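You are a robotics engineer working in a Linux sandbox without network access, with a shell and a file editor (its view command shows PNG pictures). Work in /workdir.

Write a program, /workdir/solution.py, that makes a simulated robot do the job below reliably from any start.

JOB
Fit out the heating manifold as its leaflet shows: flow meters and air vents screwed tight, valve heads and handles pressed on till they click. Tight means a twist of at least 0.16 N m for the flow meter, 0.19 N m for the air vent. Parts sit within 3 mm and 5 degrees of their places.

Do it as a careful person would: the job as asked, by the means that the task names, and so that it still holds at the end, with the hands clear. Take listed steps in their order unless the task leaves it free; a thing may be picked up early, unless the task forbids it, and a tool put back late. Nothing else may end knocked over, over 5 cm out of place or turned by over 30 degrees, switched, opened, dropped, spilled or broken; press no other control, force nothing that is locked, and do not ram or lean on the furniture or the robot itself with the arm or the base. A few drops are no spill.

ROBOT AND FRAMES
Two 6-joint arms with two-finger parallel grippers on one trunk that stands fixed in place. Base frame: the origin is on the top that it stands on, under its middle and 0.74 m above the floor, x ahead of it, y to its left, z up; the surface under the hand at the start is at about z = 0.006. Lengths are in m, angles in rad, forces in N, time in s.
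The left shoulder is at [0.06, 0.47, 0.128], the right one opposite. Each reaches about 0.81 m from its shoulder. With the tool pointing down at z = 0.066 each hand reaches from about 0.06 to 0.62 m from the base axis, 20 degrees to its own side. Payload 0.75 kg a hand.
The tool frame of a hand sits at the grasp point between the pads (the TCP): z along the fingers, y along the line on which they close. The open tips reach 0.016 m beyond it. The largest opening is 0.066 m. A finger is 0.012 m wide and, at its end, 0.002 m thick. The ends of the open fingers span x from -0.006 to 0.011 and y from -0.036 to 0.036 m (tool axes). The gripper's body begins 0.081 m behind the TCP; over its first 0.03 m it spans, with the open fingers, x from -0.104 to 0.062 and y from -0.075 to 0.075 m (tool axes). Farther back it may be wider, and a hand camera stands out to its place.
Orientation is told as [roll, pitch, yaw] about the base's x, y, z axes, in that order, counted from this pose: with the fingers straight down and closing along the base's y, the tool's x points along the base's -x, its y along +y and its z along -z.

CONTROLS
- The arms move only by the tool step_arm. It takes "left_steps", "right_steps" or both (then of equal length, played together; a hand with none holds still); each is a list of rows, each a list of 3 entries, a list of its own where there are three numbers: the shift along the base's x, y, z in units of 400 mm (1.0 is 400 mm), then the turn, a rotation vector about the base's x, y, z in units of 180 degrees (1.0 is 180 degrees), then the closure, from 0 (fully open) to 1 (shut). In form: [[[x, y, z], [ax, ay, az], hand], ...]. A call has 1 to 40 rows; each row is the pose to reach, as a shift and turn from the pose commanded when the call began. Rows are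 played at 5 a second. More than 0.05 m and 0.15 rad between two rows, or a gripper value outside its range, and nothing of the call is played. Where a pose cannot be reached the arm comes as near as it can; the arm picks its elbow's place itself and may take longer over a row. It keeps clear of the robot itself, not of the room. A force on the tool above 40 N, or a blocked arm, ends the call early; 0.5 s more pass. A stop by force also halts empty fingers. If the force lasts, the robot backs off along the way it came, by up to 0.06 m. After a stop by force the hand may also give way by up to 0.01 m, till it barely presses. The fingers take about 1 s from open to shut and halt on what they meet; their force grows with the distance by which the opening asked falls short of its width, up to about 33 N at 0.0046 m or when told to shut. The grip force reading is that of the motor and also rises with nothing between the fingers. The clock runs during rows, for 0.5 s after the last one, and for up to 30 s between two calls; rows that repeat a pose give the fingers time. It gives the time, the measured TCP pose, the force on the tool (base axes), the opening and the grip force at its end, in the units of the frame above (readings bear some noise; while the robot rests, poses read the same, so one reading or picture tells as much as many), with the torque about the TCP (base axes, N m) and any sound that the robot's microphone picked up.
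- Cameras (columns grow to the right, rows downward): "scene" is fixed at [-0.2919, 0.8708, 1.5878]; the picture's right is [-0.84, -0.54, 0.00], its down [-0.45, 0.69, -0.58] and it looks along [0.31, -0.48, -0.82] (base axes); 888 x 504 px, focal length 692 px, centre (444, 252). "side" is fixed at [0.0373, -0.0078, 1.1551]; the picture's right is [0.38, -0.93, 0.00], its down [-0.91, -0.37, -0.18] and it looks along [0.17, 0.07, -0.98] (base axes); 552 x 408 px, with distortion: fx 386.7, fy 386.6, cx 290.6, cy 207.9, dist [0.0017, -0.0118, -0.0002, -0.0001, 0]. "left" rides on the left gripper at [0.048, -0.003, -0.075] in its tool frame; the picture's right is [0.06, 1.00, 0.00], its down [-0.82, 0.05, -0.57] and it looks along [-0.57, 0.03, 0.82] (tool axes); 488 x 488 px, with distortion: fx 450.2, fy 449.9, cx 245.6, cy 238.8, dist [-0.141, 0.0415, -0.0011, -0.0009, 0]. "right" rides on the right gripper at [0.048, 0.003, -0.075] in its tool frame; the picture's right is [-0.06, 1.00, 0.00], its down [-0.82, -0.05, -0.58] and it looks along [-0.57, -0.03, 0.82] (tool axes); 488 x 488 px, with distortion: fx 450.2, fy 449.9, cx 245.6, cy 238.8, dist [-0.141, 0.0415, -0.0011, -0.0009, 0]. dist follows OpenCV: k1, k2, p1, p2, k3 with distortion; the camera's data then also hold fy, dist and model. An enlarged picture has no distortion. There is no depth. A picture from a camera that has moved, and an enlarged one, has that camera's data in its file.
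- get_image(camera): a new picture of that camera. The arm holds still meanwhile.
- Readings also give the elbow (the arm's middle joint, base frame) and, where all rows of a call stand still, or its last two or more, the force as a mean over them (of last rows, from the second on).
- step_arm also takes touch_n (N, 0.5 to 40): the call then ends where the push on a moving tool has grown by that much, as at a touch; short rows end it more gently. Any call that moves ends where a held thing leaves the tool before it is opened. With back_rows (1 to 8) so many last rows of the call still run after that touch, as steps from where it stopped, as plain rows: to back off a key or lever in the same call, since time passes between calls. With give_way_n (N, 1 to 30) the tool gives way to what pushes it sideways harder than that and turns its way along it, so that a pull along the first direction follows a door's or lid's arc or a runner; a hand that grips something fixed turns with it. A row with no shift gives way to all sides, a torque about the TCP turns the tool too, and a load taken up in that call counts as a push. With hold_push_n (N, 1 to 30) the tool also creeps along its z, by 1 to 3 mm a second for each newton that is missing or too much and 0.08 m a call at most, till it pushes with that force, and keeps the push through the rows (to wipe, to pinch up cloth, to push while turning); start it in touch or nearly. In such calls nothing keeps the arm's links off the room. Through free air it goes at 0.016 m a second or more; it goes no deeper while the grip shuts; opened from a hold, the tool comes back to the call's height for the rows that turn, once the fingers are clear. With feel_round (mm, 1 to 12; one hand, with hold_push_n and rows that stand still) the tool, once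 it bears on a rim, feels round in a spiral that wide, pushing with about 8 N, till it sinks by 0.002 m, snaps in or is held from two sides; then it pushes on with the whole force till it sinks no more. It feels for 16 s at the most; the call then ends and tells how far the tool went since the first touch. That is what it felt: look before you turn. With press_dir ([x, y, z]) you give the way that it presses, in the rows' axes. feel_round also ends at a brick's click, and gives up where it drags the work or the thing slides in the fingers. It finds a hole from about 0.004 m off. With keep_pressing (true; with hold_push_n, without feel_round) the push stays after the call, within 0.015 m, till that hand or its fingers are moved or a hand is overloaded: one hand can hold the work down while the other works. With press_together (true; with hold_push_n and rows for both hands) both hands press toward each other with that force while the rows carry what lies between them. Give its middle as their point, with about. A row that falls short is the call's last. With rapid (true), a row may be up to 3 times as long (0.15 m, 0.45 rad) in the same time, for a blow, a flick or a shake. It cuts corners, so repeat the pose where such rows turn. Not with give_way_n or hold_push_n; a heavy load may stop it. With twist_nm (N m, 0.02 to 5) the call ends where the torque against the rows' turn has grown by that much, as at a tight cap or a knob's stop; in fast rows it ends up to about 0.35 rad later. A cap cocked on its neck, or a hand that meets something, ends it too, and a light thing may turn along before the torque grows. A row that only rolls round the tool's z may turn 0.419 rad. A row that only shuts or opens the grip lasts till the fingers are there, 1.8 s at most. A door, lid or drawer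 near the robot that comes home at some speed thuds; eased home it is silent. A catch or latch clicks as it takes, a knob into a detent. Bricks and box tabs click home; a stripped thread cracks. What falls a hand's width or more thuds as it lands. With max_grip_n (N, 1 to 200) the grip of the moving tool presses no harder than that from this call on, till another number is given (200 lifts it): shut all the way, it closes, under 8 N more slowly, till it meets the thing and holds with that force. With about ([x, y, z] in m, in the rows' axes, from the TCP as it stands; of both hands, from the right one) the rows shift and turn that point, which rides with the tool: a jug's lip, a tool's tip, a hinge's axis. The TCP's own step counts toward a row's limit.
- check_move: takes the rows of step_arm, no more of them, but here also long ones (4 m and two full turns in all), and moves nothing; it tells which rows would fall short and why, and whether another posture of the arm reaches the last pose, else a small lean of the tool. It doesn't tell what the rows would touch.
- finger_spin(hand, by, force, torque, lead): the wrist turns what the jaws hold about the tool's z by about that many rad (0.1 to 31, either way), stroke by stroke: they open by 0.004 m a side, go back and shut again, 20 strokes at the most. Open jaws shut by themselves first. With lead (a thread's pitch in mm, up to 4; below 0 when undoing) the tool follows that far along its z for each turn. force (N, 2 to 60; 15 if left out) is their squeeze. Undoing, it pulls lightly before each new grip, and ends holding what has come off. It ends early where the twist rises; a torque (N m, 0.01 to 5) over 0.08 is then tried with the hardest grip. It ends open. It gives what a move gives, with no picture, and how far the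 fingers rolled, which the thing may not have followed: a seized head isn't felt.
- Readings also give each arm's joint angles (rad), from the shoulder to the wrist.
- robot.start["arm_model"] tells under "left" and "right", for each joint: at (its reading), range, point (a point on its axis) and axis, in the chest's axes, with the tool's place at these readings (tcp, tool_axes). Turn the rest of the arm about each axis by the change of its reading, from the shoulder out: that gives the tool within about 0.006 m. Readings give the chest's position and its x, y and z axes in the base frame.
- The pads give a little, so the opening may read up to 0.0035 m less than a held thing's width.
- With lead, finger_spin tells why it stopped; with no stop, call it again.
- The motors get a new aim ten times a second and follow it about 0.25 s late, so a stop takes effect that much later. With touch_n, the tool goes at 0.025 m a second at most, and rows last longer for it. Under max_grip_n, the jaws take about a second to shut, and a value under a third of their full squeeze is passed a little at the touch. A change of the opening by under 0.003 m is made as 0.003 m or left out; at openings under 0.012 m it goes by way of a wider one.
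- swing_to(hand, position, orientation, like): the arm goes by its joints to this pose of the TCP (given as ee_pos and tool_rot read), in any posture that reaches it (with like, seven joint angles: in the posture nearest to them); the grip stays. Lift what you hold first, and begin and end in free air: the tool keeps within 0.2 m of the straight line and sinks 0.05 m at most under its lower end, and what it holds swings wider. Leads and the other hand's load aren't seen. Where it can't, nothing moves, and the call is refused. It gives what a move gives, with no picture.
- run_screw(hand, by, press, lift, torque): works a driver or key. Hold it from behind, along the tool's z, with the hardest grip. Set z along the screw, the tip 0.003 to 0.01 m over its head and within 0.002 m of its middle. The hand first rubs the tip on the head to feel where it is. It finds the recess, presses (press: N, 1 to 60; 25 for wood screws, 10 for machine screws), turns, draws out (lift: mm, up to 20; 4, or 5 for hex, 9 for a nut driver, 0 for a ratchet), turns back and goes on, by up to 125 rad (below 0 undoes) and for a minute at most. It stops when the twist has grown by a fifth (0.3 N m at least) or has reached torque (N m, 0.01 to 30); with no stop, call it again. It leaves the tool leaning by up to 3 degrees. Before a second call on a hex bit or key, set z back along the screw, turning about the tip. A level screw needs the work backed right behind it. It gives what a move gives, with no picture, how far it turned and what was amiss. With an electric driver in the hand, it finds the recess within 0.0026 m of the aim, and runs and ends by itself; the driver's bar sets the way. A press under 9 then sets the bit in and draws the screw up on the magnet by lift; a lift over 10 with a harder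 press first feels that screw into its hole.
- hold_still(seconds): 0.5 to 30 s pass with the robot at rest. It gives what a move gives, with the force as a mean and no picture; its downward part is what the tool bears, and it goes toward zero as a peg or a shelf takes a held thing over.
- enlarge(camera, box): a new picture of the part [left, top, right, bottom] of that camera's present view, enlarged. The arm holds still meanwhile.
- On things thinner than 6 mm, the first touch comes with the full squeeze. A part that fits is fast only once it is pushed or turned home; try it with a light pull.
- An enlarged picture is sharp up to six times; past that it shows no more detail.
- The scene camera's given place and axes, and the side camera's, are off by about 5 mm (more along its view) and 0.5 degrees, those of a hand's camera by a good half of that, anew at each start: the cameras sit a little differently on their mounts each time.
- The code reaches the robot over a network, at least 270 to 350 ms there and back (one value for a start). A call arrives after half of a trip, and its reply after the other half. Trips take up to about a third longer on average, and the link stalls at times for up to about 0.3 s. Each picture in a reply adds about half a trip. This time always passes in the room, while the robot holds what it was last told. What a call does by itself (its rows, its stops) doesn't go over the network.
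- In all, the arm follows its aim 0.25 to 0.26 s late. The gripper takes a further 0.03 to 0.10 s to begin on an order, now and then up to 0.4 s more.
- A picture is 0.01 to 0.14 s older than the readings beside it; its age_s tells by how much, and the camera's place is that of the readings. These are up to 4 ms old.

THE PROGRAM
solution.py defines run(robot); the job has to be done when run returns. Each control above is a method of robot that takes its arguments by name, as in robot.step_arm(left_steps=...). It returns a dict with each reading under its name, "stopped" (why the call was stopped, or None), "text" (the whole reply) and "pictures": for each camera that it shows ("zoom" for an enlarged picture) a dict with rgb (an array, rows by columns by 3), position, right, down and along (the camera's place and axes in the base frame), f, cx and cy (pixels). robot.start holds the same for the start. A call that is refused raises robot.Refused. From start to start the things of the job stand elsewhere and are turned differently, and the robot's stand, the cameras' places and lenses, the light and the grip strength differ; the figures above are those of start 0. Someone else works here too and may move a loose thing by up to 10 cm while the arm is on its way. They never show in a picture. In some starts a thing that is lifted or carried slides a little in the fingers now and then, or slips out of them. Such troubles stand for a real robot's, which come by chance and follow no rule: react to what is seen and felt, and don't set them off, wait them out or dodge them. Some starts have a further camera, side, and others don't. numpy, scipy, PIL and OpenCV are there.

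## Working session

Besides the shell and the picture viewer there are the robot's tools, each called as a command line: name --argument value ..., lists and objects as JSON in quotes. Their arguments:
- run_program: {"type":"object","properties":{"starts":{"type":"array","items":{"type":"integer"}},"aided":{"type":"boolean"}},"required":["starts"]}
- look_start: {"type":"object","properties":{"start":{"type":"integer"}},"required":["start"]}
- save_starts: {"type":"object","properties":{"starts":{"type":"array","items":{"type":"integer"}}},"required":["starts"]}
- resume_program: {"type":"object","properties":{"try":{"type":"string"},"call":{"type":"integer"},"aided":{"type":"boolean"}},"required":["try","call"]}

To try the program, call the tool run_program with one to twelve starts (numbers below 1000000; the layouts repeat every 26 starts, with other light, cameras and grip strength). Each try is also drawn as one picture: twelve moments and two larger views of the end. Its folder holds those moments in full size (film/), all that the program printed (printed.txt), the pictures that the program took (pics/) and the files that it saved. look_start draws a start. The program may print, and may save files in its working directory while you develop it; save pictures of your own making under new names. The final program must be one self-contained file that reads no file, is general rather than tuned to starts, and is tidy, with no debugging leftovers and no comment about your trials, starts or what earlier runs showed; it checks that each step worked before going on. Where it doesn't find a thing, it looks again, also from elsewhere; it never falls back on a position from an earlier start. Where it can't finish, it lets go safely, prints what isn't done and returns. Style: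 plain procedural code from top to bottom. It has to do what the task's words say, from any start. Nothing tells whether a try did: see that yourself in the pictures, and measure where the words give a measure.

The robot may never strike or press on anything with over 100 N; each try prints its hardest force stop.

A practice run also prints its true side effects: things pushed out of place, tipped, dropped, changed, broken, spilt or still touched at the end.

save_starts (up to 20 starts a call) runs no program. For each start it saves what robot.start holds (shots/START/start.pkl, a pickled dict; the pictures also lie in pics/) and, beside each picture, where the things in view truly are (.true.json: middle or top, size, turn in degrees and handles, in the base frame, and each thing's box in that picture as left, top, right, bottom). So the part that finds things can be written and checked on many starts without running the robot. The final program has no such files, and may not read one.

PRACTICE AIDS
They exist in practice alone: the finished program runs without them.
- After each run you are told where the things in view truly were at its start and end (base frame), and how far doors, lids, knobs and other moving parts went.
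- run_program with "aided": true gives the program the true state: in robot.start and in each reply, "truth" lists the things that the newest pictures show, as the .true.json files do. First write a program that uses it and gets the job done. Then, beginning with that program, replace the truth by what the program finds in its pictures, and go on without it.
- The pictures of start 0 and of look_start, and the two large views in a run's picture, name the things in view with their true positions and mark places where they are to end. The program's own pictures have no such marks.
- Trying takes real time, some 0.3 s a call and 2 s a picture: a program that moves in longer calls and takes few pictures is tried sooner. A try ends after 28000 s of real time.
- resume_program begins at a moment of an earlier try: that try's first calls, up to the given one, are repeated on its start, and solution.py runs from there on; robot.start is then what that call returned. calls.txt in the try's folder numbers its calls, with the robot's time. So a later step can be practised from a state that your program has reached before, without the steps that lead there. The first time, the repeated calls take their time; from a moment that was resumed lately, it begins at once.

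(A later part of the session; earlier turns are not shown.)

View /workdir/shots/0/pics/000_scene.png

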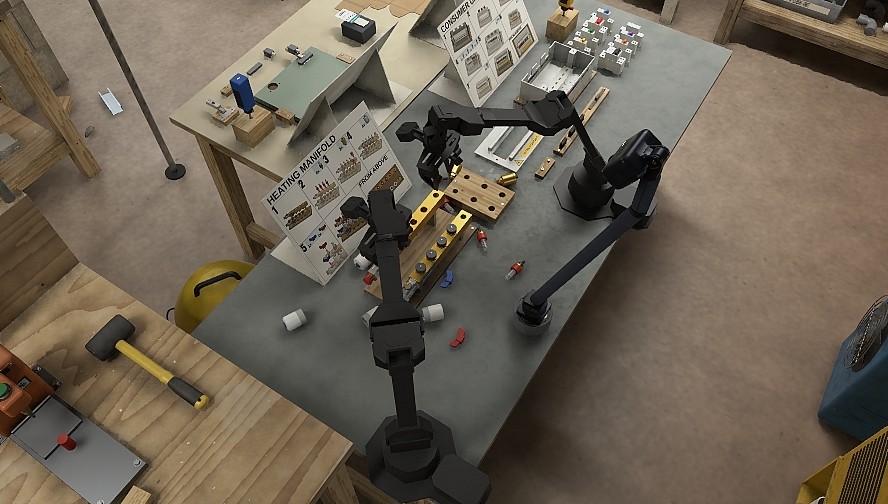

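View /workdir/runs/002_start1/pics/000_scene.png

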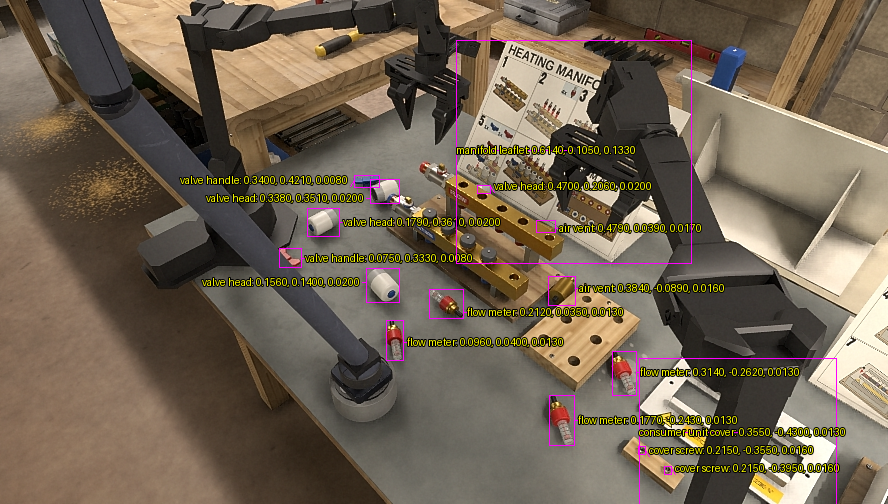

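```bash
cd /workdir; cat > tmp/mont.py <<'E'
import pickle,cv2,numpy as np,sys,json
def proj(p,X):
    d=X-p['position']; x=d@p['right']/(d@p['along']); y=d@p['down']/(d@p['along'])
    if 'dist' in p:
        k1,k2,p1,p2,k3=p['dist']; r2=x*x+y*y; s=1+k1*r2+k2*r2*r2
        x,y=x*s+2*p1*x*y+p2*(r2+2*x*x), y*s+p1*(r2+2*y*y)+2*p2*x*y
    return p['cx']+p['f']*x,p['cy']+p.get('fy',p['f'])*y
xs=np.arange(0.7,-0.1,-0.002); ys=np.arange(0.6,-0.6,-0.002)
X=np.stack([*np.meshgrid(xs,ys,indexing='ij'),np.full((len(xs),len(ys)),0.013)],-1)
for g in range(0,26,4):
    rows=[]
    for s in range(g,min(g+4,26)):
        d=pickle.load(open(f'shots/{s}/start.pkl','rb'))
        r=[]
        for c in ('scene','side'):
            p=d['pictures'][c]; u,v=proj(p,X)
            im=cv2.remap(p['rgb'],u.astype('f4'),v.astype('f4'),cv2.INTER_CUBIC)[...,::-1].copy()
            cv2.putText(im,f'{s} {c}',(5,20),0,0.6,(0,255,255),2)
            r.append(im)
        rows.append(np.hstack(r))
    cv2.imwrite(f'tmp/ortho_{g}.png',np.vstack(rows))
E
python3 tmp/mont.py
python3 - <<'E'
import json,glob
for s in range(26):
    T={}
    for f in glob.glob(f'/workdir/shots/{s}/pics/*.true.json'):
        for t in json.load(open(f))['things']:
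            T[(t['name'],tuple(t['centre']))]=t
    print(s)
    for n in sorted(set(k[0] for k in T)):
        print('   ',n,[ (t['centre'][0],t['centre'][1],t['centre'][2],int(t['yaw']),t['tilt']) for k,t in T.items() if k[0]==n])
E
```

```text
0
    air vent [(0.285, -0.368, 0.017, -30, 88), (0.435, -0.311, 0.016, -176, 88)]
    flow meter [(0.469, -0.252, 0.013, 133, 90), (0.395, -0.192, 0.013, -109, 90), (0.238, -0.144, 0.013, -133, 90), (0.108, -0.102, 0.013, 80, 90)]
    manifold leaflet [(0.614, 0.005, 0.133, -90, 0)]
    valve handle [(0.129, 0.156, 0.008, 93, 90), (0.248, 0.021, 0.008, 103, 90)]
    valve head [(0.471, 0.096, 0.02, -96, 90), (0.342, 0.226, 0.02, 71, 90), (0.219, 0.135, 0.02, 137, 90), (0.51, 0.347, 0.02, -115, 90)]
1
    air vent [(0.384, -0.089, 0.016, -72, 88), (0.479, 0.039, 0.017, 170, 88)]
    consumer unit cover [(0.355, -0.43, 0.013, -90, 0)]
    cover screw [(0.215, -0.355, 0.016, -90, 0), (0.215, -0.395, 0.016, -90, 0)]
    flow meter [(0.177, -0.243, 0.013, -125, 90), (0.212, 0.035, 0.013, 89, 90), (0.096, 0.04, 0.013, -123, 90), (0.314, -0.262, 0.013, -125, 90)]
    manifold leaflet [(0.614, 0.105, 0.133, -90, 0)]
    valve handle [(0.075, 0.333, 0.008, 93, 90), (0.34, 0.421, 0.008, 146, 90)]
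    valve head [(0.156, 0.14, 0.02, 83, 90), (0.47, 0.206, 0.02, -44, 90), (0.179, 0.361, 0.02, -1, 90), (0.338, 0.351, 0.02, 167, 90)]
2
    air vent [(0.174, -0.066, 0.017, 139, 88), (0.349, 0.067, 0.029, -143, 88)]
    cable grommet [(0.21, -0.48, 0.023, -90, 0), (0.21, -0.54, 0.023, -90, 0), (0.21, -0.6, 0.023, -90, 0)]
    consumer unit cover [(0.355, -0.43, 0.013, -90, 0)]
    flow meter [(0.275, -0.261, 0.013, -49, 90), (0.237, -0.022, 0.013, -60, 90), (0.203, 0.129, 0.013, 5, 90), (0.464, -0.047, 0.013, 62, 90)]
    valve handle [(0.11, 0.161, 0.008, 34, 90), (0.223, 0.38, 0.008, 163, 90)]
    valve head [(0.357, 0.374, 0.02, 12, 90), (0.19, 0.275, 0.02, 77, 90), (0.58, 0.467, 0.02, 124, 90), (0.259, 0.484, 0.02, 47, 90)]
3
    air vent [(0.168, -0.125, 0.017, -25, 88), (0.476, -0.058, 0.016, 49, 88)]
    cable grommet [(0.21, -0.48, 0.023, -90, 0), (0.21, -0.54, 0.023, -90, 0)]
    consumer unit cover [(0.355, -0.43, 0.013, -90, 0)]
    flow meter [(0.334, -0.086, 0.013, -172, 90), (0.198, 0.092, 0.013, -133, 90), (0.491, 0.204, 0.013, -103, 90), (0.384, -0.279, 0.013, -173, 90)]
    manifold leaflet [(0.622, 0.178, 0.133, -89, 0)]
    valve handle [(0.155, 0.314, 0.008, 112, 90), (0.202, -0.045, 0.008, 161, 90)]
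    valve head [(0.345, 0.437, 0.02, 129, 90), (0.223, 0.268, 0.02, 107, 90), (0.206, 0.187, 0.02, -158, 90), (0.228, 0.367, 0.02, -79, 90)]
4
    air vent [(0.204, -0.375, 0.016, 176, 88), (0.445, -0.056, 0.02, 36, 68)]
    flow meter [(0.096, -0.085, 0.013, -8, 90), (0.297, -0.367, 0.013, -92, 90), (0.522, -0.31, 0.013, -163, 90), (0.172, -0.161, 0.013, 130, 90)]
    manifold leaflet [(0.614, 0.011, 0.133, -88, 0)]
    valve handle [(0.062, 0.305, 0.008, 66, 90), (0.204, 0.025, 0.008, -112, 90)]
    valve head [(0.397, 0.272, 0.02, 116, 90), (0.39, 0.376, 0.02, 177, 90), (0.191, 0.27, 0.02, 45, 90), (0.176, 0.134, 0.02, 134, 90)]
5
    air vent [(0.342, -0.073, 0.029, -104, 88), (0.175, -0.043, 0.016, 68, 88)]
    flow meter [(0.252, -0.163, 0.013, -167, 90), (0.246, -0.05, 0.015, 157, 82), (0.463, -0.019, 0.013, -106, 90), (0.164, -0.203, 0.013, -58, 90)]
    manifold leaflet [(0.607, -0.009, 0.133, -87, 0)]
    valve handle [(0.085, 0.258, 0.008, 17, 90), (0.259, 0.273, 0.008, -162, 90)]
    valve head [(0.381, 0.39, 0.02, -22, 90), (0.409, 0.258, 0.02, -89, 90), (0.344, 0.3, 0.02, -5, 90), (0.16, 0.095, 0.02, 1, 90)]
6
    air vent [(0.483, -0.014, 0.016, -130, 88), (0.437, 0.012, 0.016, -9, 88)]
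    consumer unit cover [(0.355, -0.43, 0.013, -90, 0)]
    flow meter [(0.149, -0.072, 0.013, -104, 90), (0.39, -0.258, 0.013, -39, 90), (0.168, -0.184, 0.013, 7, 90), (0.486, -0.194, 0.013, 91, 90)]
    manifold leaflet [(0.614, 0.105, 0.133, -90, 0)]
    valve handle [(0.474, 0.164, 0.008, 16, 90), (0.118, 0.027, 0.008, 112, 90)]
    valve head [(0.236, 0.168, 0.02, 135, 90), (0.337, 0.522, 0.02, -97, 90), (0.142, 0.143, 0.02, 146, 90), (0.104, 0.288, 0.02, 2, 90)]
7
    air vent [(0.448, -0.355, 0.017, 84, 88), (0.352, -0.062, 0.029, -3, 88)]
    consumer unit cover [(0.355, -0.53, 0.013, -90, 0)]
    flow meter [(0.482, -0.279, 0.013, -100, 90), (0.172, -0.257, 0.013, -3, 90), (0.181, -0.161, 0.013, -171, 90), (0.271, -0.344, 0.013, -177, 90)]
    manifold leaflet [(0.616, 0.014, 0.133, -89, 0)]
    valve handle [(0.289, 0.376, 0.008, 17, 90), (0.358, 0.231, 0.008, -98, 90)]
    valve head [(0.243, 0.241, 0.02, -42, 90), (0.136, 0.33, 0.02, 20, 90), (0.491, 0.274, 0.02, 127, 90), (0.185, 0.124, 0.02, 99, 90)]
8
    air vent [(0.238, -0.019, 0.016, 160, 88), (0.209, -0.197, 0.024, 179, 111)]
    consumer unit cover [(0.355, -0.43, 0.013, -90, 0)]
    flow meter [(0.143, -0.004, 0.013, 133, 90), (0.182, -0.135, 0.013, 127, 90), (0.461, -0.022, 0.013, 29, 90), (0.568, -0.262, 0.013, -177, 90)]
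    manifold leaflet [(0.614, 0.105, 0.133, -90, 0)]
    valve handle [(0.161, 0.249, 0.008, 12, 90), (0.34, 0.466, 0.008, -126, 90)]
    valve head [(0.473, 0.265, 0.02, 27, 90), (0.219, 0.1, 0.02, -8, 90), (0.036, 0.316, 0.02, 158, 90), (0.113, 0.153, 0.02, -180, 90)]
9
    air vent [(0.249, -0.37, 0.016, -87, 88), (0.184, -0.244, 0.017, 62, 88)]
    flow meter [(0.14, -0.157, 0.013, -72, 90), (0.128, -0.01, 0.013, 121, 90), (0.218, -0.079, 0.013, 94, 90), (0.351, -0.355, 0.013, -117, 90)]
    manifold leaflet [(0.618, 0.026, 0.133, -91, 0)]
    valve handle [(0.372, 0.407, 0.008, 44, 90), (0.247, 0.008, 0.008, -98, 90)]
    valve head [(0.471, 0.093, 0.02, -144, 90), (0.236, 0.089, 0.02, 94, 90), (0.044, 0.232, 0.02, 48, 90), (0.448, 0.227, 0.02, 79, 90)]
10
    air vent [(0.47, 0.115, 0.016, 18, 88), (0.338, 0.078, 0.028, 165, 88)]
    cable grommet [(0.21, -0.38, 0.023, -90, 0)]
    consumer unit cover [(0.355, -0.33, 0.013, -90, 0)]
    consumer unit leaflet [(0.614, -0.585, 0.133, -90, 0)]
    cover screw [(0.215, -0.255, 0.016, -90, 0)]
    flow meter [(0.134, -0.083, 0.013, -102, 90), (0.256, 0.079, 0.016, -148, 78), (0.513, -0.174, 0.013, 171, 90), (0.216, -0.073, 0.013, 68, 90)]
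    valve handle [(0.531, 0.608, 0.008, 64, 90), (0.395, 0.433, 0.008, -79, 90)]
    valve head [(0.255, 0.411, 0.02, 42, 90), (0.181, 0.212, 0.02, -7, 90), (0.155, 0.332, 0.02, -62, 90), (0.454, 0.248, 0.02, 136, 90)]
11
    air vent [(0.338, -0.024, 0.029, -105, 88), (0.452, -0.304, 0.017, 127, 88)]
    flow meter [(0.237, -0.032, 0.013, 164, 94), (0.433, -0.17, 0.015, -6, 82), (0.477, -0.085, 0.013, -56, 90), (0.335, -0.369, 0.013, -168, 90)]
    manifold leaflet [(0.621, 0.019, 0.133, -90, 0)]
    valve handle [(0.137, 0.252, 0.008, 36, 90), (0.204, 0.123, 0.008, 141, 90)]
    valve head [(0.333, 0.289, 0.02, -62, 90), (0.442, 0.077, 0.02, 85, 90), (0.392, 0.401, 0.02, 159, 90), (0.43, 0.212, 0.02, -27, 90)]
12
    air vent [(0.138, -0.164, 0.016, 171, 88), (0.347, -0.073, 0.028, -143, 88)]
    cover screw [(0.215, -0.455, 0.016, -90, 0)]
    flow meter [(0.477, -0.058, 0.013, -75, 90), (0.123, -0.104, 0.013, -129, 90), (0.525, -0.322, 0.013, -110, 90), (0.27, -0.367, 0.013, -44, 90)]
    manifold leaflet [(0.621, 0.027, 0.133, -91, 0)]
    valve handle [(0.539, 0.31, 0.008, -119, 90), (0.259, 0.22, 0.008, -155, 90)]
    valve head [(0.12, 0.209, 0.02, 109, 90), (0.229, 0.141, 0.02, 143, 90), (0.221, 0.328, 0.02, 84, 90), (0.418, 0.251, 0.02, -158, 90)]
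13
    air vent [(0.474, -0.173, 0.017, 177, 88), (0.229, -0.155, 0.017, 135, 88)]
    consumer unit cover [(0.355, -0.53, 0.013, -90, 0)]
    flow meter [(0.245, -0.049, 0.015, -172, 81), (0.171, -0.202, 0.013, 35, 90), (0.195, 0.097, 0.013, -70, 90), (0.191, -0.323, 0.013, 39, 90)]
    manifold leaflet [(0.614, 0.005, 0.133, -90, 0)]
    valve handle [(0.232, 0.205, 0.008, -1, 90), (0.443, 0.241, 0.008, -112, 90)]
    valve head [(0.218, 0.36, 0.02, 1, 90), (0.151, 0.288, 0.02, -67, 90), (0.467, 0.072, 0.02, -68, 90), (0.374, 0.366, 0.02, -52, 90)]
14
    air vent [(0.343, -0.188, 0.016, -83, 88), (0.434, -0.219, 0.017, 92, 88)]
    consumer unit cover [(0.355, -0.53, 0.013, -90, 0)]
    flow meter [(0.218, -0.233, 0.013, 68, 90), (0.246, -0.129, 0.013, -117, 90), (0.462, -0.144, 0.013, -166, 90), (0.088, -0.211, 0.013, -123, 90)]
    manifold leaflet [(0.621, -0.008, 0.133, -90, 0)]
    valve handle [(0.159, 0.15, 0.008, 127, 90), (0.332, 0.366, 0.008, 71, 90)]
    valve head [(0.235, 0.158, 0.02, 171, 90), (0.161, 0.294, 0.02, -39, 90), (0.233, 0.415, 0.02, 9, 90), (0.247, 0.043, 0.02, 98, 90)]
15
    air vent [(0.219, 0.1, 0.017, -107, 88), (0.497, -0.163, 0.017, -87, 88)]
    cover screw [(0.215, -0.355, 0.016, -90, 0), (0.215, -0.395, 0.016, -90, 0)]
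    flow meter [(0.437, -0.112, 0.013, 112, 90), (0.337, -0.26, 0.013, -28, 90), (0.169, -0.288, 0.013, -179, 90), (0.16, -0.109, 0.013, -172, 90)]
    manifold leaflet [(0.617, 0.131, 0.133, -90, 0)]
    valve handle [(0.399, 0.334, 0.008, 135, 90), (0.161, 0.21, 0.008, 94, 90)]
    valve head [(0.275, 0.344, 0.02, 103, 90), (0.157, 0.331, 0.02, -138, 90), (0.576, 0.435, 0.02, 47, 90), (0.094, 0.157, 0.02, -76, 90)]
16
    air vent [(0.352, 0.027, 0.029, -42, 88), (0.346, -0.129, 0.029, 59, 88)]
    flow meter [(0.193, -0.136, 0.013, 168, 90), (0.435, -0.043, 0.016, 31, 79), (0.476, 0.03, 0.013, 25, 90), (0.31, -0.36, 0.013, 141, 90)]
    manifold leaflet [(0.614, 0.005, 0.133, -90, 0)]
    valve handle [(0.164, 0.05, 0.008, -65, 90), (0.192, 0.172, 0.008, -121, 90)]
    valve head [(0.393, 0.242, 0.02, -42, 90), (0.25, 0.402, 0.02, -157, 90), (0.086, 0.206, 0.02, 20, 90), (0.539, 0.293, 0.02, 169, 90)]
17
    air vent [(0.284, -0.367, 0.017, -150, 88), (0.202, -0.214, 0.017, 140, 88)]
    cable grommet [(0.21, -0.58, 0.023, -90, 0), (0.21, -0.64, 0.023, -90, 0), (0.21, -0.7, 0.023, -90, 0)]
    consumer unit cover [(0.355, -0.53, 0.013, -90, 0)]
    flow meter [(0.251, -0.068, 0.013, -72, 90), (0.378, -0.354, 0.013, -10, 90), (0.557, -0.26, 0.013, -77, 90), (0.206, 0.05, 0.013, -63, 90)]
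    valve handle [(0.458, 0.14, 0.008, 130, 90), (0.308, 0.301, 0.008, 50, 90)]
    valve head [(0.129, 0.059, 0.02, -55, 90), (0.462, -0.003, 0.02, -152, 90), (0.378, 0.223, 0.02, 144, 90), (0.386, 0.314, 0.02, 165, 90)]
18
    air vent [(0.128, -0.076, 0.016, 92, 88), (0.555, -0.228, 0.017, -2, 88)]
    cable grommet [(0.21, -0.53, 0.023, -90, 0)]
    consumer unit cover [(0.355, -0.48, 0.013, -90, 0)]
    flow meter [(0.114, -0.329, 0.013, 152, 90), (0.104, -0.202, 0.013, 38, 90), (0.189, -0.101, 0.013, 66, 90), (0.25, -0.067, 0.013, -163, 90)]
    manifold leaflet [(0.551, 0.087, 0.133, -87, 0)]
    valve handle [(0.287, 0.3, 0.008, 48, 90), (0.193, 0.282, 0.008, -11, 90)]
    valve head [(0.246, 0.077, 0.02, 81, 90), (0.216, 0.426, 0.02, 94, 90), (0.306, 0.387, 0.02, -13, 90), (0.195, 0.214, 0.02, 130, 90)]
19
    air vent [(0.471, -0.317, 0.017, -18, 88), (0.209, -0.235, 0.017, 124, 88)]
    cable grommet [(0.21, -0.58, 0.023, -90, 0)]
    consumer unit cover [(0.355, -0.53, 0.013, -90, 0)]
    flow meter [(0.295, -0.381, 0.013, -21, 90), (0.155, -0.1, 0.013, 87, 90), (0.229, -0.349, 0.013, -6, 90), (0.363, -0.365, 0.013, -55, 90)]
    manifold leaflet [(0.613, 0.019, 0.133, -93, 0)]
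    valve handle [(0.158, 0.171, 0.008, 1, 90), (0.215, 0.331, 0.008, 15, 90)]
    valve head [(0.206, 0.251, 0.02, -164, 90), (0.2, 0.022, 0.02, -31, 90), (0.395, 0.327, 0.02, 32, 90), (0.42, 0.23, 0.02, -89, 90)]
20
    air vent [(0.224, -0.053, 0.017, -45, 88), (0.443, -0.117, 0.016, -9, 88)]
    flow meter [(0.246, 0.039, 0.013, -69, 95), (0.179, -0.328, 0.013, 164, 90), (0.162, -0.066, 0.013, 3, 90), (0.205, -0.142, 0.013, 117, 90)]
    manifold leaflet [(0.616, -0.003, 0.133, -92, 0)]
    rubber mallet [(0.63, 0.66, 0.169, 0, 0)]
    valve handle [(0.46, 0.216, 0.008, 164, 90), (0.462, 0.116, 0.008, 120, 90)]
    valve head [(0.174, 0.244, 0.02, -12, 90), (0.552, 0.253, 0.02, -170, 90), (0.103, 0.015, 0.02, -75, 90), (0.322, 0.26, 0.02, 93, 90)]
21
    air vent [(0.443, -0.304, 0.016, 11, 88), (0.228, -0.043, 0.016, -162, 88)]
    flow meter [(0.161, -0.261, 0.013, -37, 90), (0.098, -0.055, 0.013, -32, 90), (0.136, -0.16, 0.013, -70, 90), (0.222, -0.242, 0.013, 87, 90)]
    manifold leaflet [(0.535, 0.113, 0.133, -89, 0)]
    valve handle [(0.418, 0.415, 0.008, -35, 90), (0.204, 0.095, 0.008, 164, 90)]
    valve head [(0.251, 0.321, 0.02, -46, 90), (0.378, 0.299, 0.02, 9, 90), (0.18, 0.191, 0.02, 119, 90), (0.236, 0.411, 0.02, -125, 90)]
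22
    air vent [(0.238, -0.167, 0.016, 129, 88), (0.49, -0.098, 0.016, -15, 88)]
    consumer unit cover [(0.355, -0.53, 0.013, -90, 0)]
    flow meter [(0.152, -0.09, 0.013, -9, 90), (0.51, -0.249, 0.013, 57, 90), (0.416, -0.373, 0.013, 105, 90), (0.504, -0.314, 0.013, 142, 90)]
    manifold leaflet [(0.601, 0.022, 0.133, -89, 0)]
    valve handle [(0.108, 0.355, 0.008, -178, 90), (0.384, 0.239, 0.008, -85, 90)]
    valve head [(0.188, 0.046, 0.02, -13, 90), (0.347, 0.363, 0.02, -56, 90), (0.167, 0.264, 0.02, -72, 90), (0.173, 0.125, 0.02, 108, 90)]
23
    air vent [(0.459, -0.032, 0.017, -7, 88), (0.472, 0.055, 0.017, -164, 88)]
    cable grommet [(0.21, -0.48, 0.023, -90, 0), (0.21, -0.54, 0.023, -90, 0), (0.21, -0.6, 0.023, -90, 0)]
    consumer unit cover [(0.355, -0.43, 0.013, -90, 0)]
    flow meter [(0.413, -0.089, 0.015, -113, 80), (0.088, -0.138, 0.013, 29, 90), (0.23, 0.164, 0.013, 99, 90), (0.213, -0.123, 0.013, 49, 90)]
    valve handle [(0.078, 0.26, 0.008, 41, 90), (0.202, 0.224, 0.008, 6, 90)]
    valve head [(0.288, 0.435, 0.02, 43, 90), (0.186, 0.065, 0.02, 69, 90), (0.363, 0.36, 0.02, 8, 90), (0.47, 0.382, 0.02, -116, 90)]
24
    air vent [(0.192, -0.216, 0.017, -74, 88), (0.462, 0.011, 0.016, 62, 88)]
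    consumer unit cover [(0.355, -0.53, 0.013, -90, 0)]
    flow meter [(0.469, -0.189, 0.013, 173, 90), (0.209, -0.016, 0.013, 36, 90), (0.208, -0.297, 0.013, -114, 90), (0.351, -0.355, 0.013, 153, 90)]
    manifold leaflet [(0.62, -0.005, 0.133, -91, 0)]
    valve handle [(0.094, 0.162, 0.008, 121, 90), (0.439, 0.365, 0.008, -17, 90)]
    valve head [(0.084, 0.274, 0.02, -115, 90), (0.353, 0.238, 0.02, 163, 90), (0.498, 0.289, 0.02, 95, 90), (0.254, 0.263, 0.02, 157, 90)]
25
    air vent [(0.08, -0.29, 0.017, -175, 88), (0.166, -0.221, 0.016, 144, 88)]
    cable grommet [(0.21, -0.58, 0.023, -90, 0), (0.21, -0.64, 0.023, -90, 0), (0.21, -0.7, 0.023, -90, 0)]
    consumer unit cover [(0.355, -0.53, 0.013, -90, 0)]
    flow meter [(0.312, -0.188, 0.013, 168, 90), (0.5, -0.311, 0.013, -102, 90), (0.153, -0.33, 0.013, 70, 90), (0.157, 0.013, 0.013, -115, 90)]
    valve handle [(0.23, 0.214, 0.008, 72, 90), (0.484, 0.227, 0.008, 10, 90)]
    valve head [(0.308, 0.424, 0.02, 22, 90), (0.229, 0.081, 0.02, -99, 90), (0.463, 0.081, 0.02, 91, 90), (0.283, 0.319, 0.02, 122, 90)]
```

View /workdir/tmp/ortho_0.png

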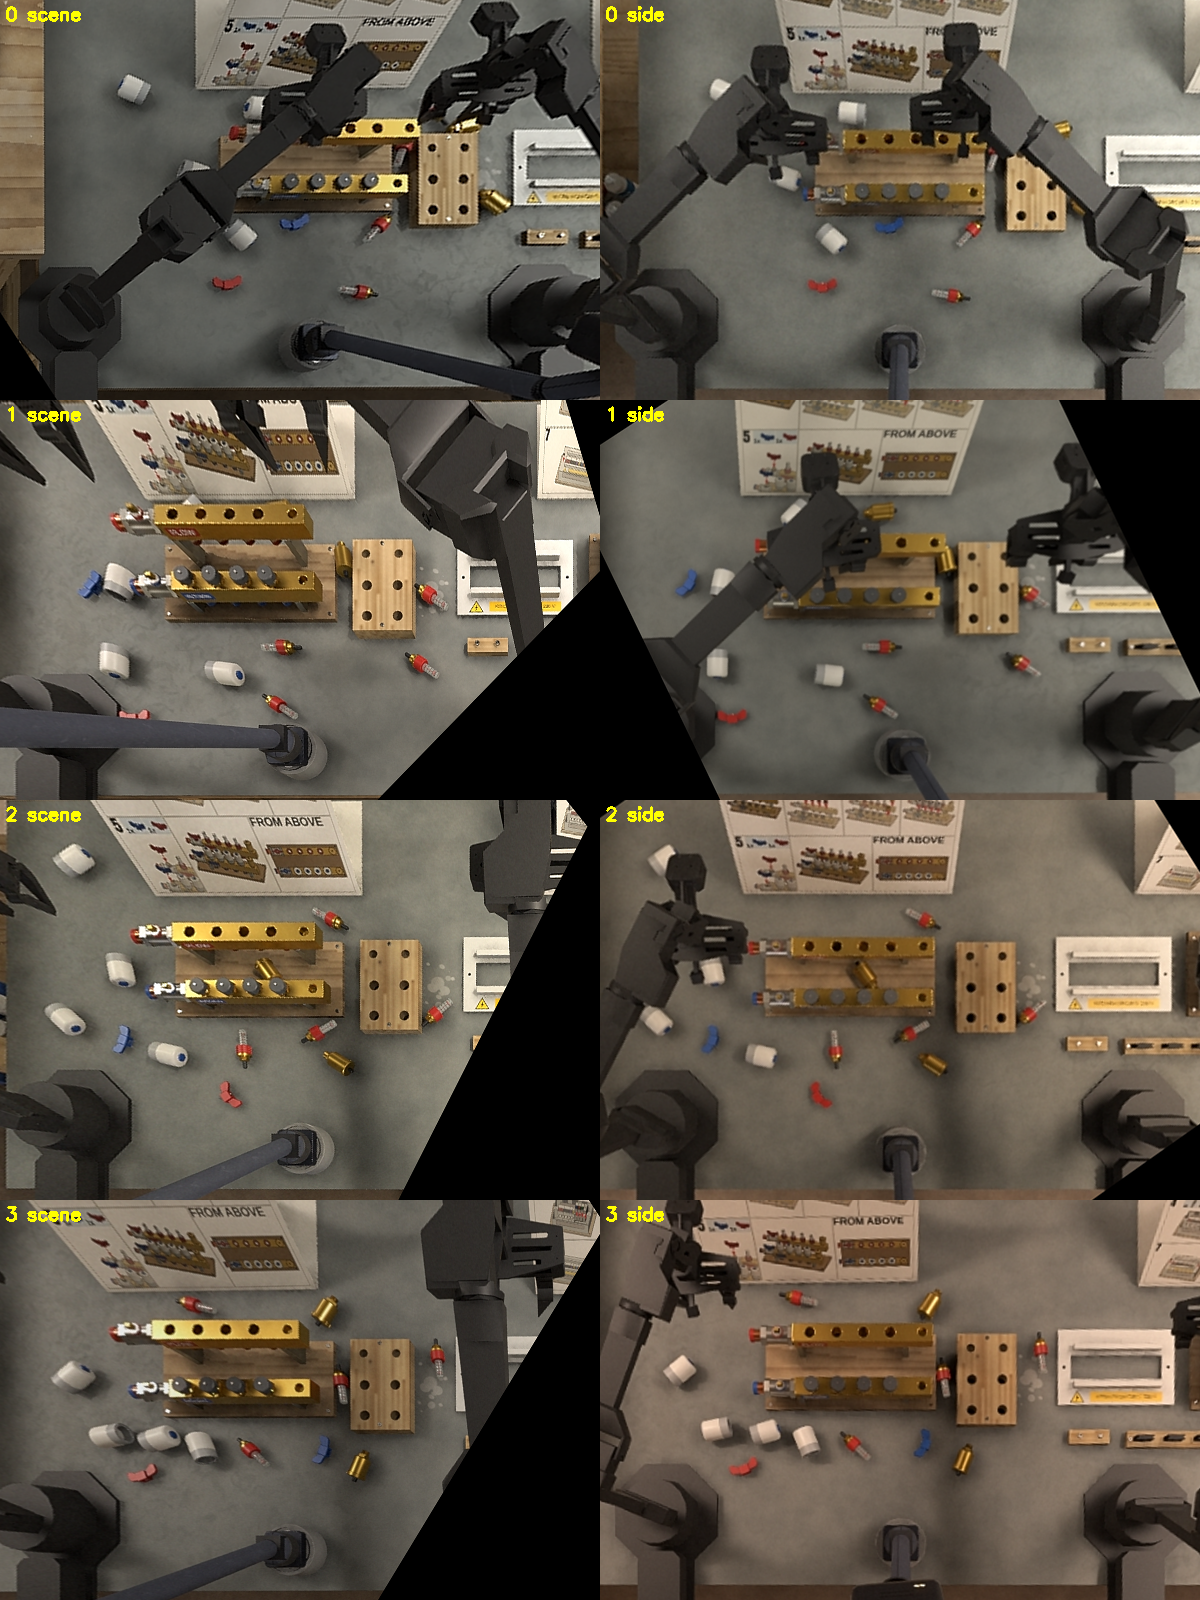

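View /workdir/tmp/ortho_4.png

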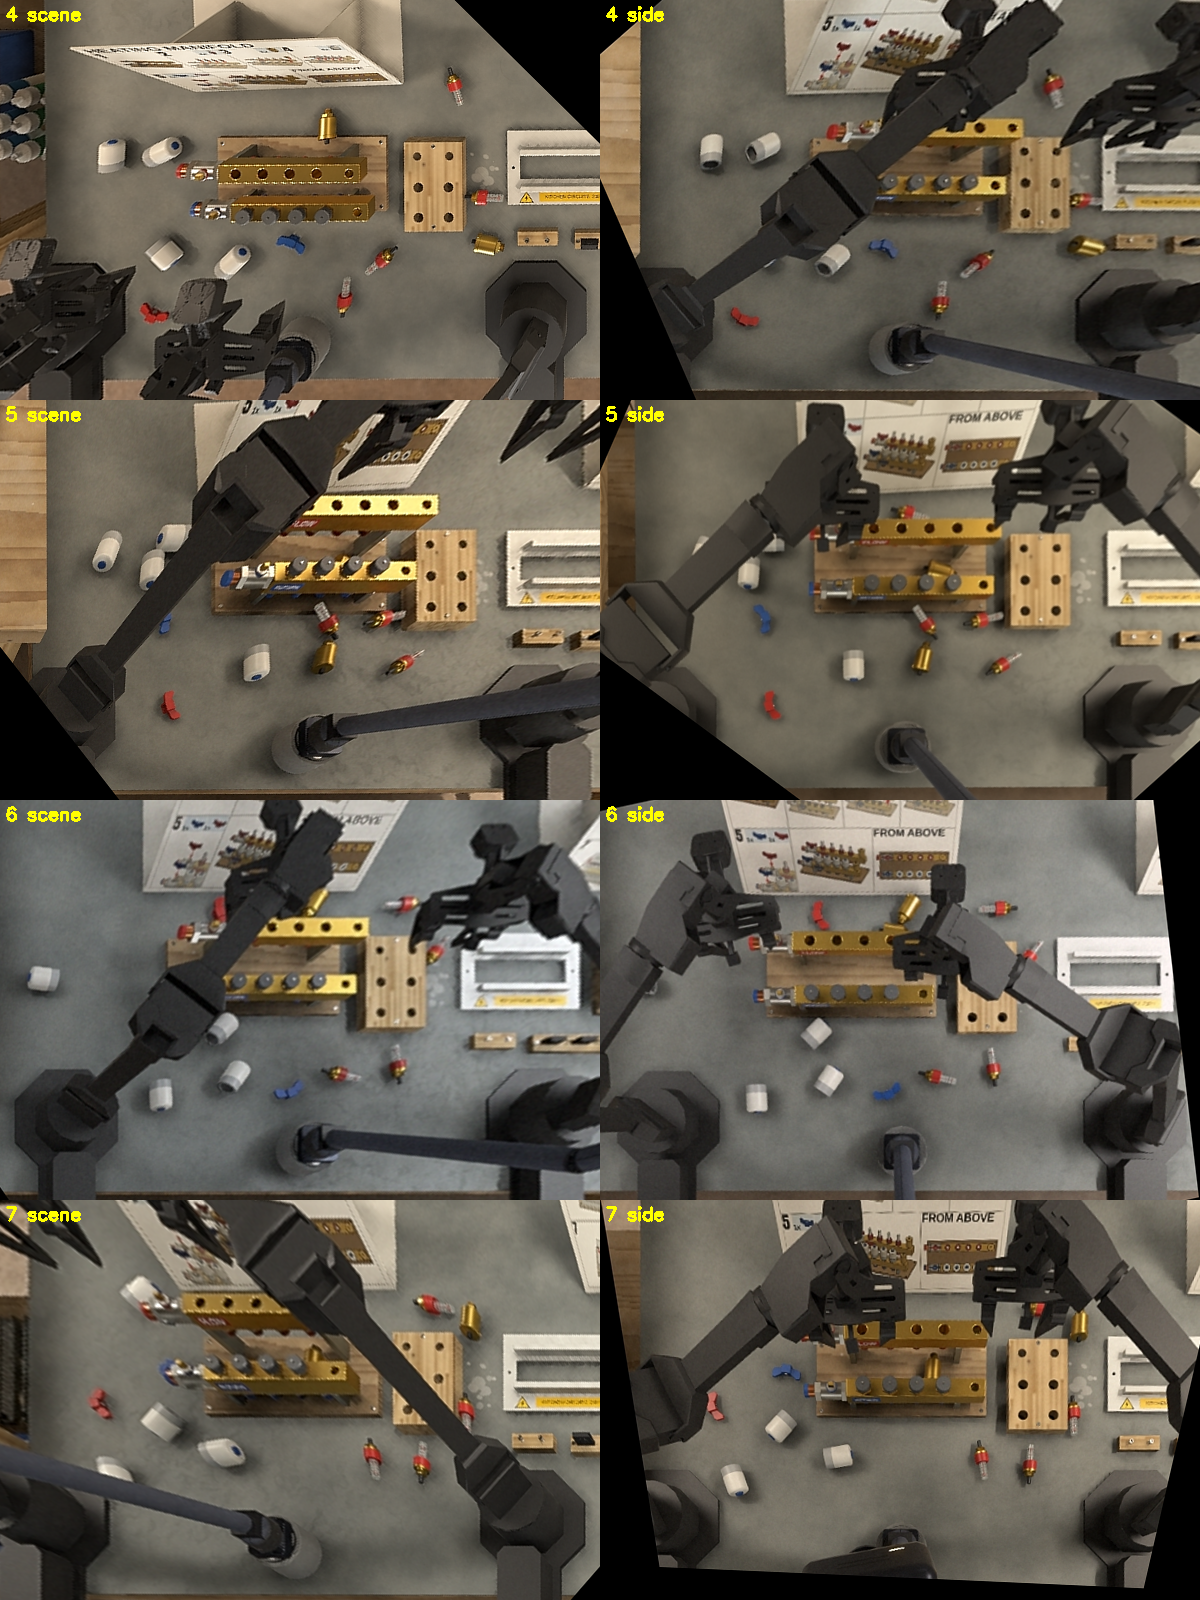

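```bash
cd /workdir; cat > solution.py <<'E'
import numpy as np, time, os, sys
from PIL import Image
def run(robot):
    print(os.getcwd(), sys.version)
    t=time.time()
    def rows(d,n,rot=(0,0,0),g=0):
        return [[[d[0]/0.4*(i+1)/n,d[1]/0.4*(i+1)/n,d[2]/0.4*(i+1)/n],[r/np.pi*(i+1)/n for r in rot],g] for i in range(n)]
    r=robot.step_arm(left_steps=rows((-0.1,0.1,0.05),6),right_steps=rows((0,-0.2,0.05),6))
    print(r['text'], list(r['pictures']), list(r.keys()), time.time()-t)
    r=robot.get_image(camera='scene'); print(r['text'], list(r['pictures']), list(r.keys()), time.time()-t)
    for box in ([450,30,700,270],[380,150,580,350],[290,160,450,320],[520,260,680,460]):
        r=robot.enlarge(camera='scene',box=box)
        print(r['text'], {k:(v if k!='rgb' else v.shape) for k,v in r['pictures']['zoom'].items()}, time.time()-t)
    r=robot.hold_still(seconds=0.5); print(r['text'], list(r['pictures']), time.time()-t)
    r=robot.check_move(left_steps=rows((0.1,0.1,-0.1),2,(0,1.5,0))); print(r)
E
```

```text
(no output)
```

run_program --starts '[1]' --aided true

```text
start 1: the program ran to its end; ended at 6 s after 8 calls; force stops 0; side effects: none; picture: runs/004_start1/film.png
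truly, at the start (base frame, m): flow meter middle [0.177, -0.243, 0.013], turned -125.0 degrees; flow meter middle [0.212, 0.035, 0.013], turned 89.0 degrees; flow meter middle [0.096, 0.04, 0.013], turned -123.0 degrees; flow meter middle [0.314, -0.262, 0.013], turned -125.0 degrees; air vent middle [0.384, -0.089, 0.016], turned -72.0 degrees; air vent middle [0.479, 0.039, 0.017], turned 170.0 degrees; valve head middle [0.156, 0.14, 0.02], turned 83.0 degrees; valve head middle [0.47, 0.206, 0.02], turned -44.0 degrees; valve head middle [0.179, 0.361, 0.02], turned -1.0 degrees; valve head middle [0.338, 0.351, 0.02], turned 167.0 degrees; valve handle middle [0.075, 0.333, 0.008], turned 93.0 degrees; valve handle middle [0.34, 0.421, 0.008], turned 146.0 degrees; cover screw middle [0.215, -0.355, 0.016], turned -90.0 degrees; manifold leaflet middle [0.614, 0.105, 0.133], turned -90.0 degrees; cover screw middle [0.215, -0.395, 0.016], turned -90.0 degrees; consumer unit cover middle [0.355, -0.43, 0.013], turned -90.0 degrees
truly, at the end (base frame, m): flow meter middle [0.177, -0.243, 0.013], turned -125.0 degrees; flow meter middle [0.212, 0.035, 0.013], turned 89.0 degrees; flow meter middle [0.096, 0.04, 0.013], turned -123.0 degrees; flow meter middle [0.314, -0.262, 0.013], turned -125.0 degrees; air vent middle [0.384, -0.089, 0.016], turned -72.0 degrees; air vent middle [0.479, 0.039, 0.017], turned 170.0 degrees; valve head middle [0.156, 0.14, 0.02], turned 83.0 degrees; valve head middle [0.47, 0.206, 0.02], turned -44.0 degrees; valve head middle [0.179, 0.361, 0.02], turned -1.0 degrees; valve head middle [0.338, 0.351, 0.02], turned 167.0 degrees; valve handle middle [0.075, 0.333, 0.008], turned 93.0 degrees; valve handle middle [0.34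, 0.421, 0.008], turned 146.0 degrees; cover screw middle [0.215, -0.355, 0.016], turned -90.0 degrees; consumer unit cover middle [0.355, -0.43, 0.013], turned -90.0 degrees; cover screw middle [0.215, -0.395, 0.016], turned -90.0 degrees; cable grommet middle [0.21, -0.48, 0.023], turned -90.0 degrees
ast pose from here)', 'left hand would fall short': 'row 1, 2 (row 1: joint 5 at its end (1 is at the shoulder); short by 0.004 m and 0.035 rad; no clear posture reaches the last pose from here)', 'truth': [{'name': 'flow meter', 'centre': [0.177, -0.243, 0.013], 'size': [0.026, 0.026, 0.078], 'yaw': -125.0, 'tilt': 90, 'foot_top_z': [0.0, 0.026]}, {'name': 'flow meter', 'centre': [0.212, 0.035, 0.013], 'size': [0.026, 0.026, 0.078], 'yaw': 89.0, 'tilt': 90, 'foot_top_z': [0.0, 0.026]}, {'name': 'flow meter', 'centre': [0.096, 0.04, 0.013], 'size': [0.026, 0.026, 0.078], 'yaw': -123.0, 'tilt': 90, 'foot_top_z': [0.0, 0.026]}, {'name': 'flow meter', 'centre': [0.314, -0.262, 0.013], 'size': [0.026, 0.026, 0.078], 'yaw': -125.0, 'tilt': 90, 'foot_top_z': [0.0, 0.026]}, {'name': 'air vent', 'centre': [0.384, -0.089, 0.016], 'size': [0.034, 0.034, 0.066], 'yaw': -72.0, 'tilt': 88, 'foot_top_z': [-0.005, 0.037]}, {'name': 'air vent', 'centre': [0.479, 0.039, 0.017], 'size': [0.034, 0.034, 0.066], 'yaw': 170.0, 'tilt': 88, 'foot_top_z': [-0.003, 0.036]}, {'name': 'valve head', 'centre': [0.156, 0.14, 0.02], 'size': [0.04, 0.04, 0.055], 'yaw': 83.0, 'tilt': 90, 'foot_top_z': [0.0, 0.04]}, {'name': 'valve head', 'centre': [0.47, 0.206, 0.02], 'size': [0.04, 0.04, 0.055], 'yaw': -44.0, 'tilt': 90, 'foot_top_z': [0.0, 0.04]}, {'name': 'valve head', 'centre': [0.179, 0.361, 0.02], 'size': [0.04, 0.04, 0.055], 'yaw': -1.0, 'tilt': 90, 'foot_top_z': [0.0, 0.04]}, {'name': 'valve head',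 'centre': [0.338, 0.351, 0.02], 'size': [0.04, 0.04, 0.055], 'yaw': 167.0, 'tilt': 90, 'foot_top_z': [0.0, 0.04]}, {'name': 'valve handle', 'centre': [0.075, 0.333, 0.008], 'size': [0.056, 0.016, 0.026], 'yaw': 93.0, 'tilt': 90, 'foot_top_z': [0.0, 0.016]}, {'name': 'valve handle', 'centre': [0.34, 0.421, 0.008], 'size': [0.056, 0.016, 0.026], 'yaw': 146.0, 'tilt': 90, 'foot_top_z': [0.0, 0.016]}, {'name': 'cover screw', 'centre': [0.215, -0.355, 0.016], 'size': [0.009, 0.009, 0.018], 'yaw': -90.0, 'tilt': 0, 'foot_top_z': [0.007, 0.025]}, {'name': 'consumer unit cover', 'centre': [0.355, -0.43, 0.013], 'size': [0.232, 0.15, 0.025], 'yaw': -90.0, 'tilt': 0, 'foot_top_z': [0.0, 0.025]}, {'name': 'cover screw', 'centre': [0.215, -0.395, 0.016], 'size': [0.009, 0.009, 0.018], 'yaw': -90.0, 'tilt': 0, 'foot_top_z': [0.007, 0.025]}, {'name': 'cable grommet', 'centre': [0.21, -0.48, 0.023], 'size': [0.034, 0.009, 0.031], 'yaw': -90.0, 'tilt': 0, 'foot_top_z': [0.008, 0.039]}], 'pictures': {}}
```

```bash
cd /workdir; ls -R runs/004_start1; cat runs/004_start1/calls.txt | cut -c1-300; cut -c1-600 runs/004_start1/printed.txt
```

```text
runs/004_start1:
calls.txt
film
film.png
pics
printed.txt
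solution.py

runs/004_start1/film:
00_0s.png
01_0s.png
02_0s.png
03_2s.png
04_2s.png
05_2s.png
06_2s.png
07_2s.png
08_2s.png
09_6s.png
10_6s.png
11_6s.png

runs/004_start1/pics:
000_left.json
000_left.png
000_right.json
000_right.png
000_scene.json
000_scene.png
000_side.json
000_side.png
002_scene.json
002_scene.png
003_zoom.json
003_zoom.png
004_zoom.json
004_zoom.png
005_zoom.json
005_zoom.png
006_zoom.json
006_zoom.png
1 1.9 s step_arm
2 2.2 s get_image
3 2.6 s enlarge
4 3.1 s enlarge
5 3.5 s enlarge
6 4.0 s enlarge
7 5.5 s hold_still
8 5.8 s check_move
/workdir/runs/004_start1 3.13.15 (main, Aug  5 2026, 12:25:43) [GCC 15.3.0]
t: 1.9
left_ee_pos: [0.207, 0.2784, 0.318]
left_tool_rot: [0.011, 0.009, -0.004]
left_wrist_force: [1.9, -1.6, 2.8]
left_ft_torque: [-0.07, -0.02, -0.07]
left_grip_width: 0.066
left_finger_force: 0.0
left_joint angles: [0.915, -0.337, 0.0, 1.613, 0.002, 1.88, 0.911]
left_elbow: [0.0341, 0.504, 0.431]
right_ee_pos: [0.3243, -0.3374, 0.3168]
right_tool_rot: [-0.003, 0.009, 0.005]
right_wrist_force: [3.3, 3.1, 3.0]
right_ft_torque: [0.05, -0.02, -0.04]
right_grip_width: 0.066
right_finger_force: 0.1
right_joint angles: [0.464, -0.166, 0.0, 1.457, 0.002, 1.861, 0.457]
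right_elbow: [0.0679, -0.4662, 0.4339]
left joints allow a turn about the tool's z of: [3.84, -2.094]
right joints allow a turn about the tool's z of: [2.618, -3.491]
chest position: [0.0001, 0.0, 0.1281]
chest axes: [[1.0, 0.0, 0.0], [0.0, 1.0, 0.0], [0.0, 0.0, 1.0]] [] ['stopped', 'text', 't', 'left_ee_pos', 'left_tool_rot', 'left_wrist_force', 'left_ft_torque', 'left_grip_width', 'left_finger_force', 'left_joint angles', 'left_elbow', 'right_ee_pos', 'right_tool_rot', 'right_wrist_force', 'right_ft_torque', 'right_grip_width', 'right_finger_force', 'right_joint angles', 'right_elbow', "left joints allow a turn about the tool's z of", "right joints allow a turn about the tool's z of", 'chest position', 'chest axes', 'truth', 'pictures'] 0.5429115295410156
taken ['scene'] ['stopped', 'text', 'taken', 'truth', 'pictures'] 1.2890839576721191
2.10 times; it has an f, cx and cy of its own {'position': array([-0.2497, -0.4268,  0.779 ]), 'right': array([ 0.7169, -0.6972,  0.    ]), 'down': array([-0.4886, -0.5023, -0.7134]), 'along': array([ 0.4974,  0.5114, -0.7007]), 'f': 1182.6, 'cx': 168.9, 'cy': 466.2, 'age_s': 0.081, 'rgb': (504, 888, 3)} 2.000521183013916
2.52 times; it has an f, cx and cy of its own {'position': array([-0.2497, -0.4268,  0.779 ]), 'right': array([ 0.7169, -0.6972,  0.    ]), 'down': array([-0.4886, -0.5023, -0.7134]), 'along': array([ 0.4974,  0.5114, -0.7007]), 'f': 1419.1, 'cx': 353.3, 'cy': 257.0, 'age_s': 0.063, 'rgb': (504, 888, 3)} 2.668473958969116
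3.15 times; it has an f, cx and cy of its own {'position': array([-0.2497, -0.4268,  0.779 ]), 'right': array([ 0.7169, -0.6972,  0.    ]), 'down': array([-0.4886, -0.5023, -0.7134]), 'along': array([ 0.4974,  0.5114, -0.7007]), 'f': 1773.9, 'cx': 677.1, 'cy': 289.8, 'age_s': 0.046, 'rgb': (504, 888, 3)} 3.4731078147888184
2.52 times; it has an f, cx and cy of its own {'position': array([-0.2497, -0.4268,  0.779 ]), 'right': array([ 0.7169, -0.6972,  0.    ]), 'down': array([-0.4886, -0.5023, -0.7134]), 'along': array([ 0.4974,  0.5114, -0.7007]), 'f': 1419.1, 'cx': 50.9, 'cy': -20.2, 'age_s': 0.095, 'rgb': (504, 888, 3)} 4.040459632873535
t: 5.5
left_ee_pos: [0.206, 0.2794, 0.3177]
left_tool_rot: [0.014, 0.012, -0.003]
left_wrist_force: [2.3, -1.4, 1.3]
left_mean force: [2.51, -1.59, 1.89]
left_ft_torque: [-0.13, -0.02, -0.08]
left_grip_width: 0.066
left_finger_force: 0.0
left_joint angles: [0.916, -0.337, 0.0, 1.616, 0.002, 1.883, 0.913]
left_elbow: [0.0341, 0.504, 0.431]
right_ee_pos: [0.3237, -0.3377, 0.3165]
right_tool_rot: [-0.004, 0.01, 0.009]
right_wrist_force: [3.3, 2.0, 2.8]
right_mean force: [3.44, 2.38, 2.64]
right_ft_torque: [0.04, -0.03, -0.06]
right_grip_width: 0.066
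right_finger_force: 0.0
right_joint angles: [0.464, -0.168, 0.0, 1.459, 0.002, 1.861, 0.456]
right_elbow: [0.0679, -0.4662, 0.4339]
chest position: [0.0001, 0.0, 0.1281]
chest axes: [[1.0, 0.0, 0.0], [0.0, 1.0, 0.0], [0.0, 0.0, 1.0]] [] 4.343477964401245
{'stopped': None, 'text': 'left hand would fall short: row 1, 2 (row 1: joint 5 at its end (1 is at the shoulder); short by 0.004 m and 0.035 rad; no clear posture reaches the last pose from here)', 'left hand would fall short': 'row 1, 2 (row 1: joint 5 at its end (1 is at the shoulder); short by 0.004 m and 0.035 rad; no clear posture reaches the last pose from here)', 'truth': [{'name': 'flow meter', 'centre': [0.177, -0.243, 0.013], 'size': [0.026, 0.026, 0.078], 'yaw': -125.0, 'tilt': 90, 'foot_top_z': [0.0, 0.026]}, {'name': 'flow meter', 'centre': [0.212, 0.035, 0.013], 'size': [0.026, 
```

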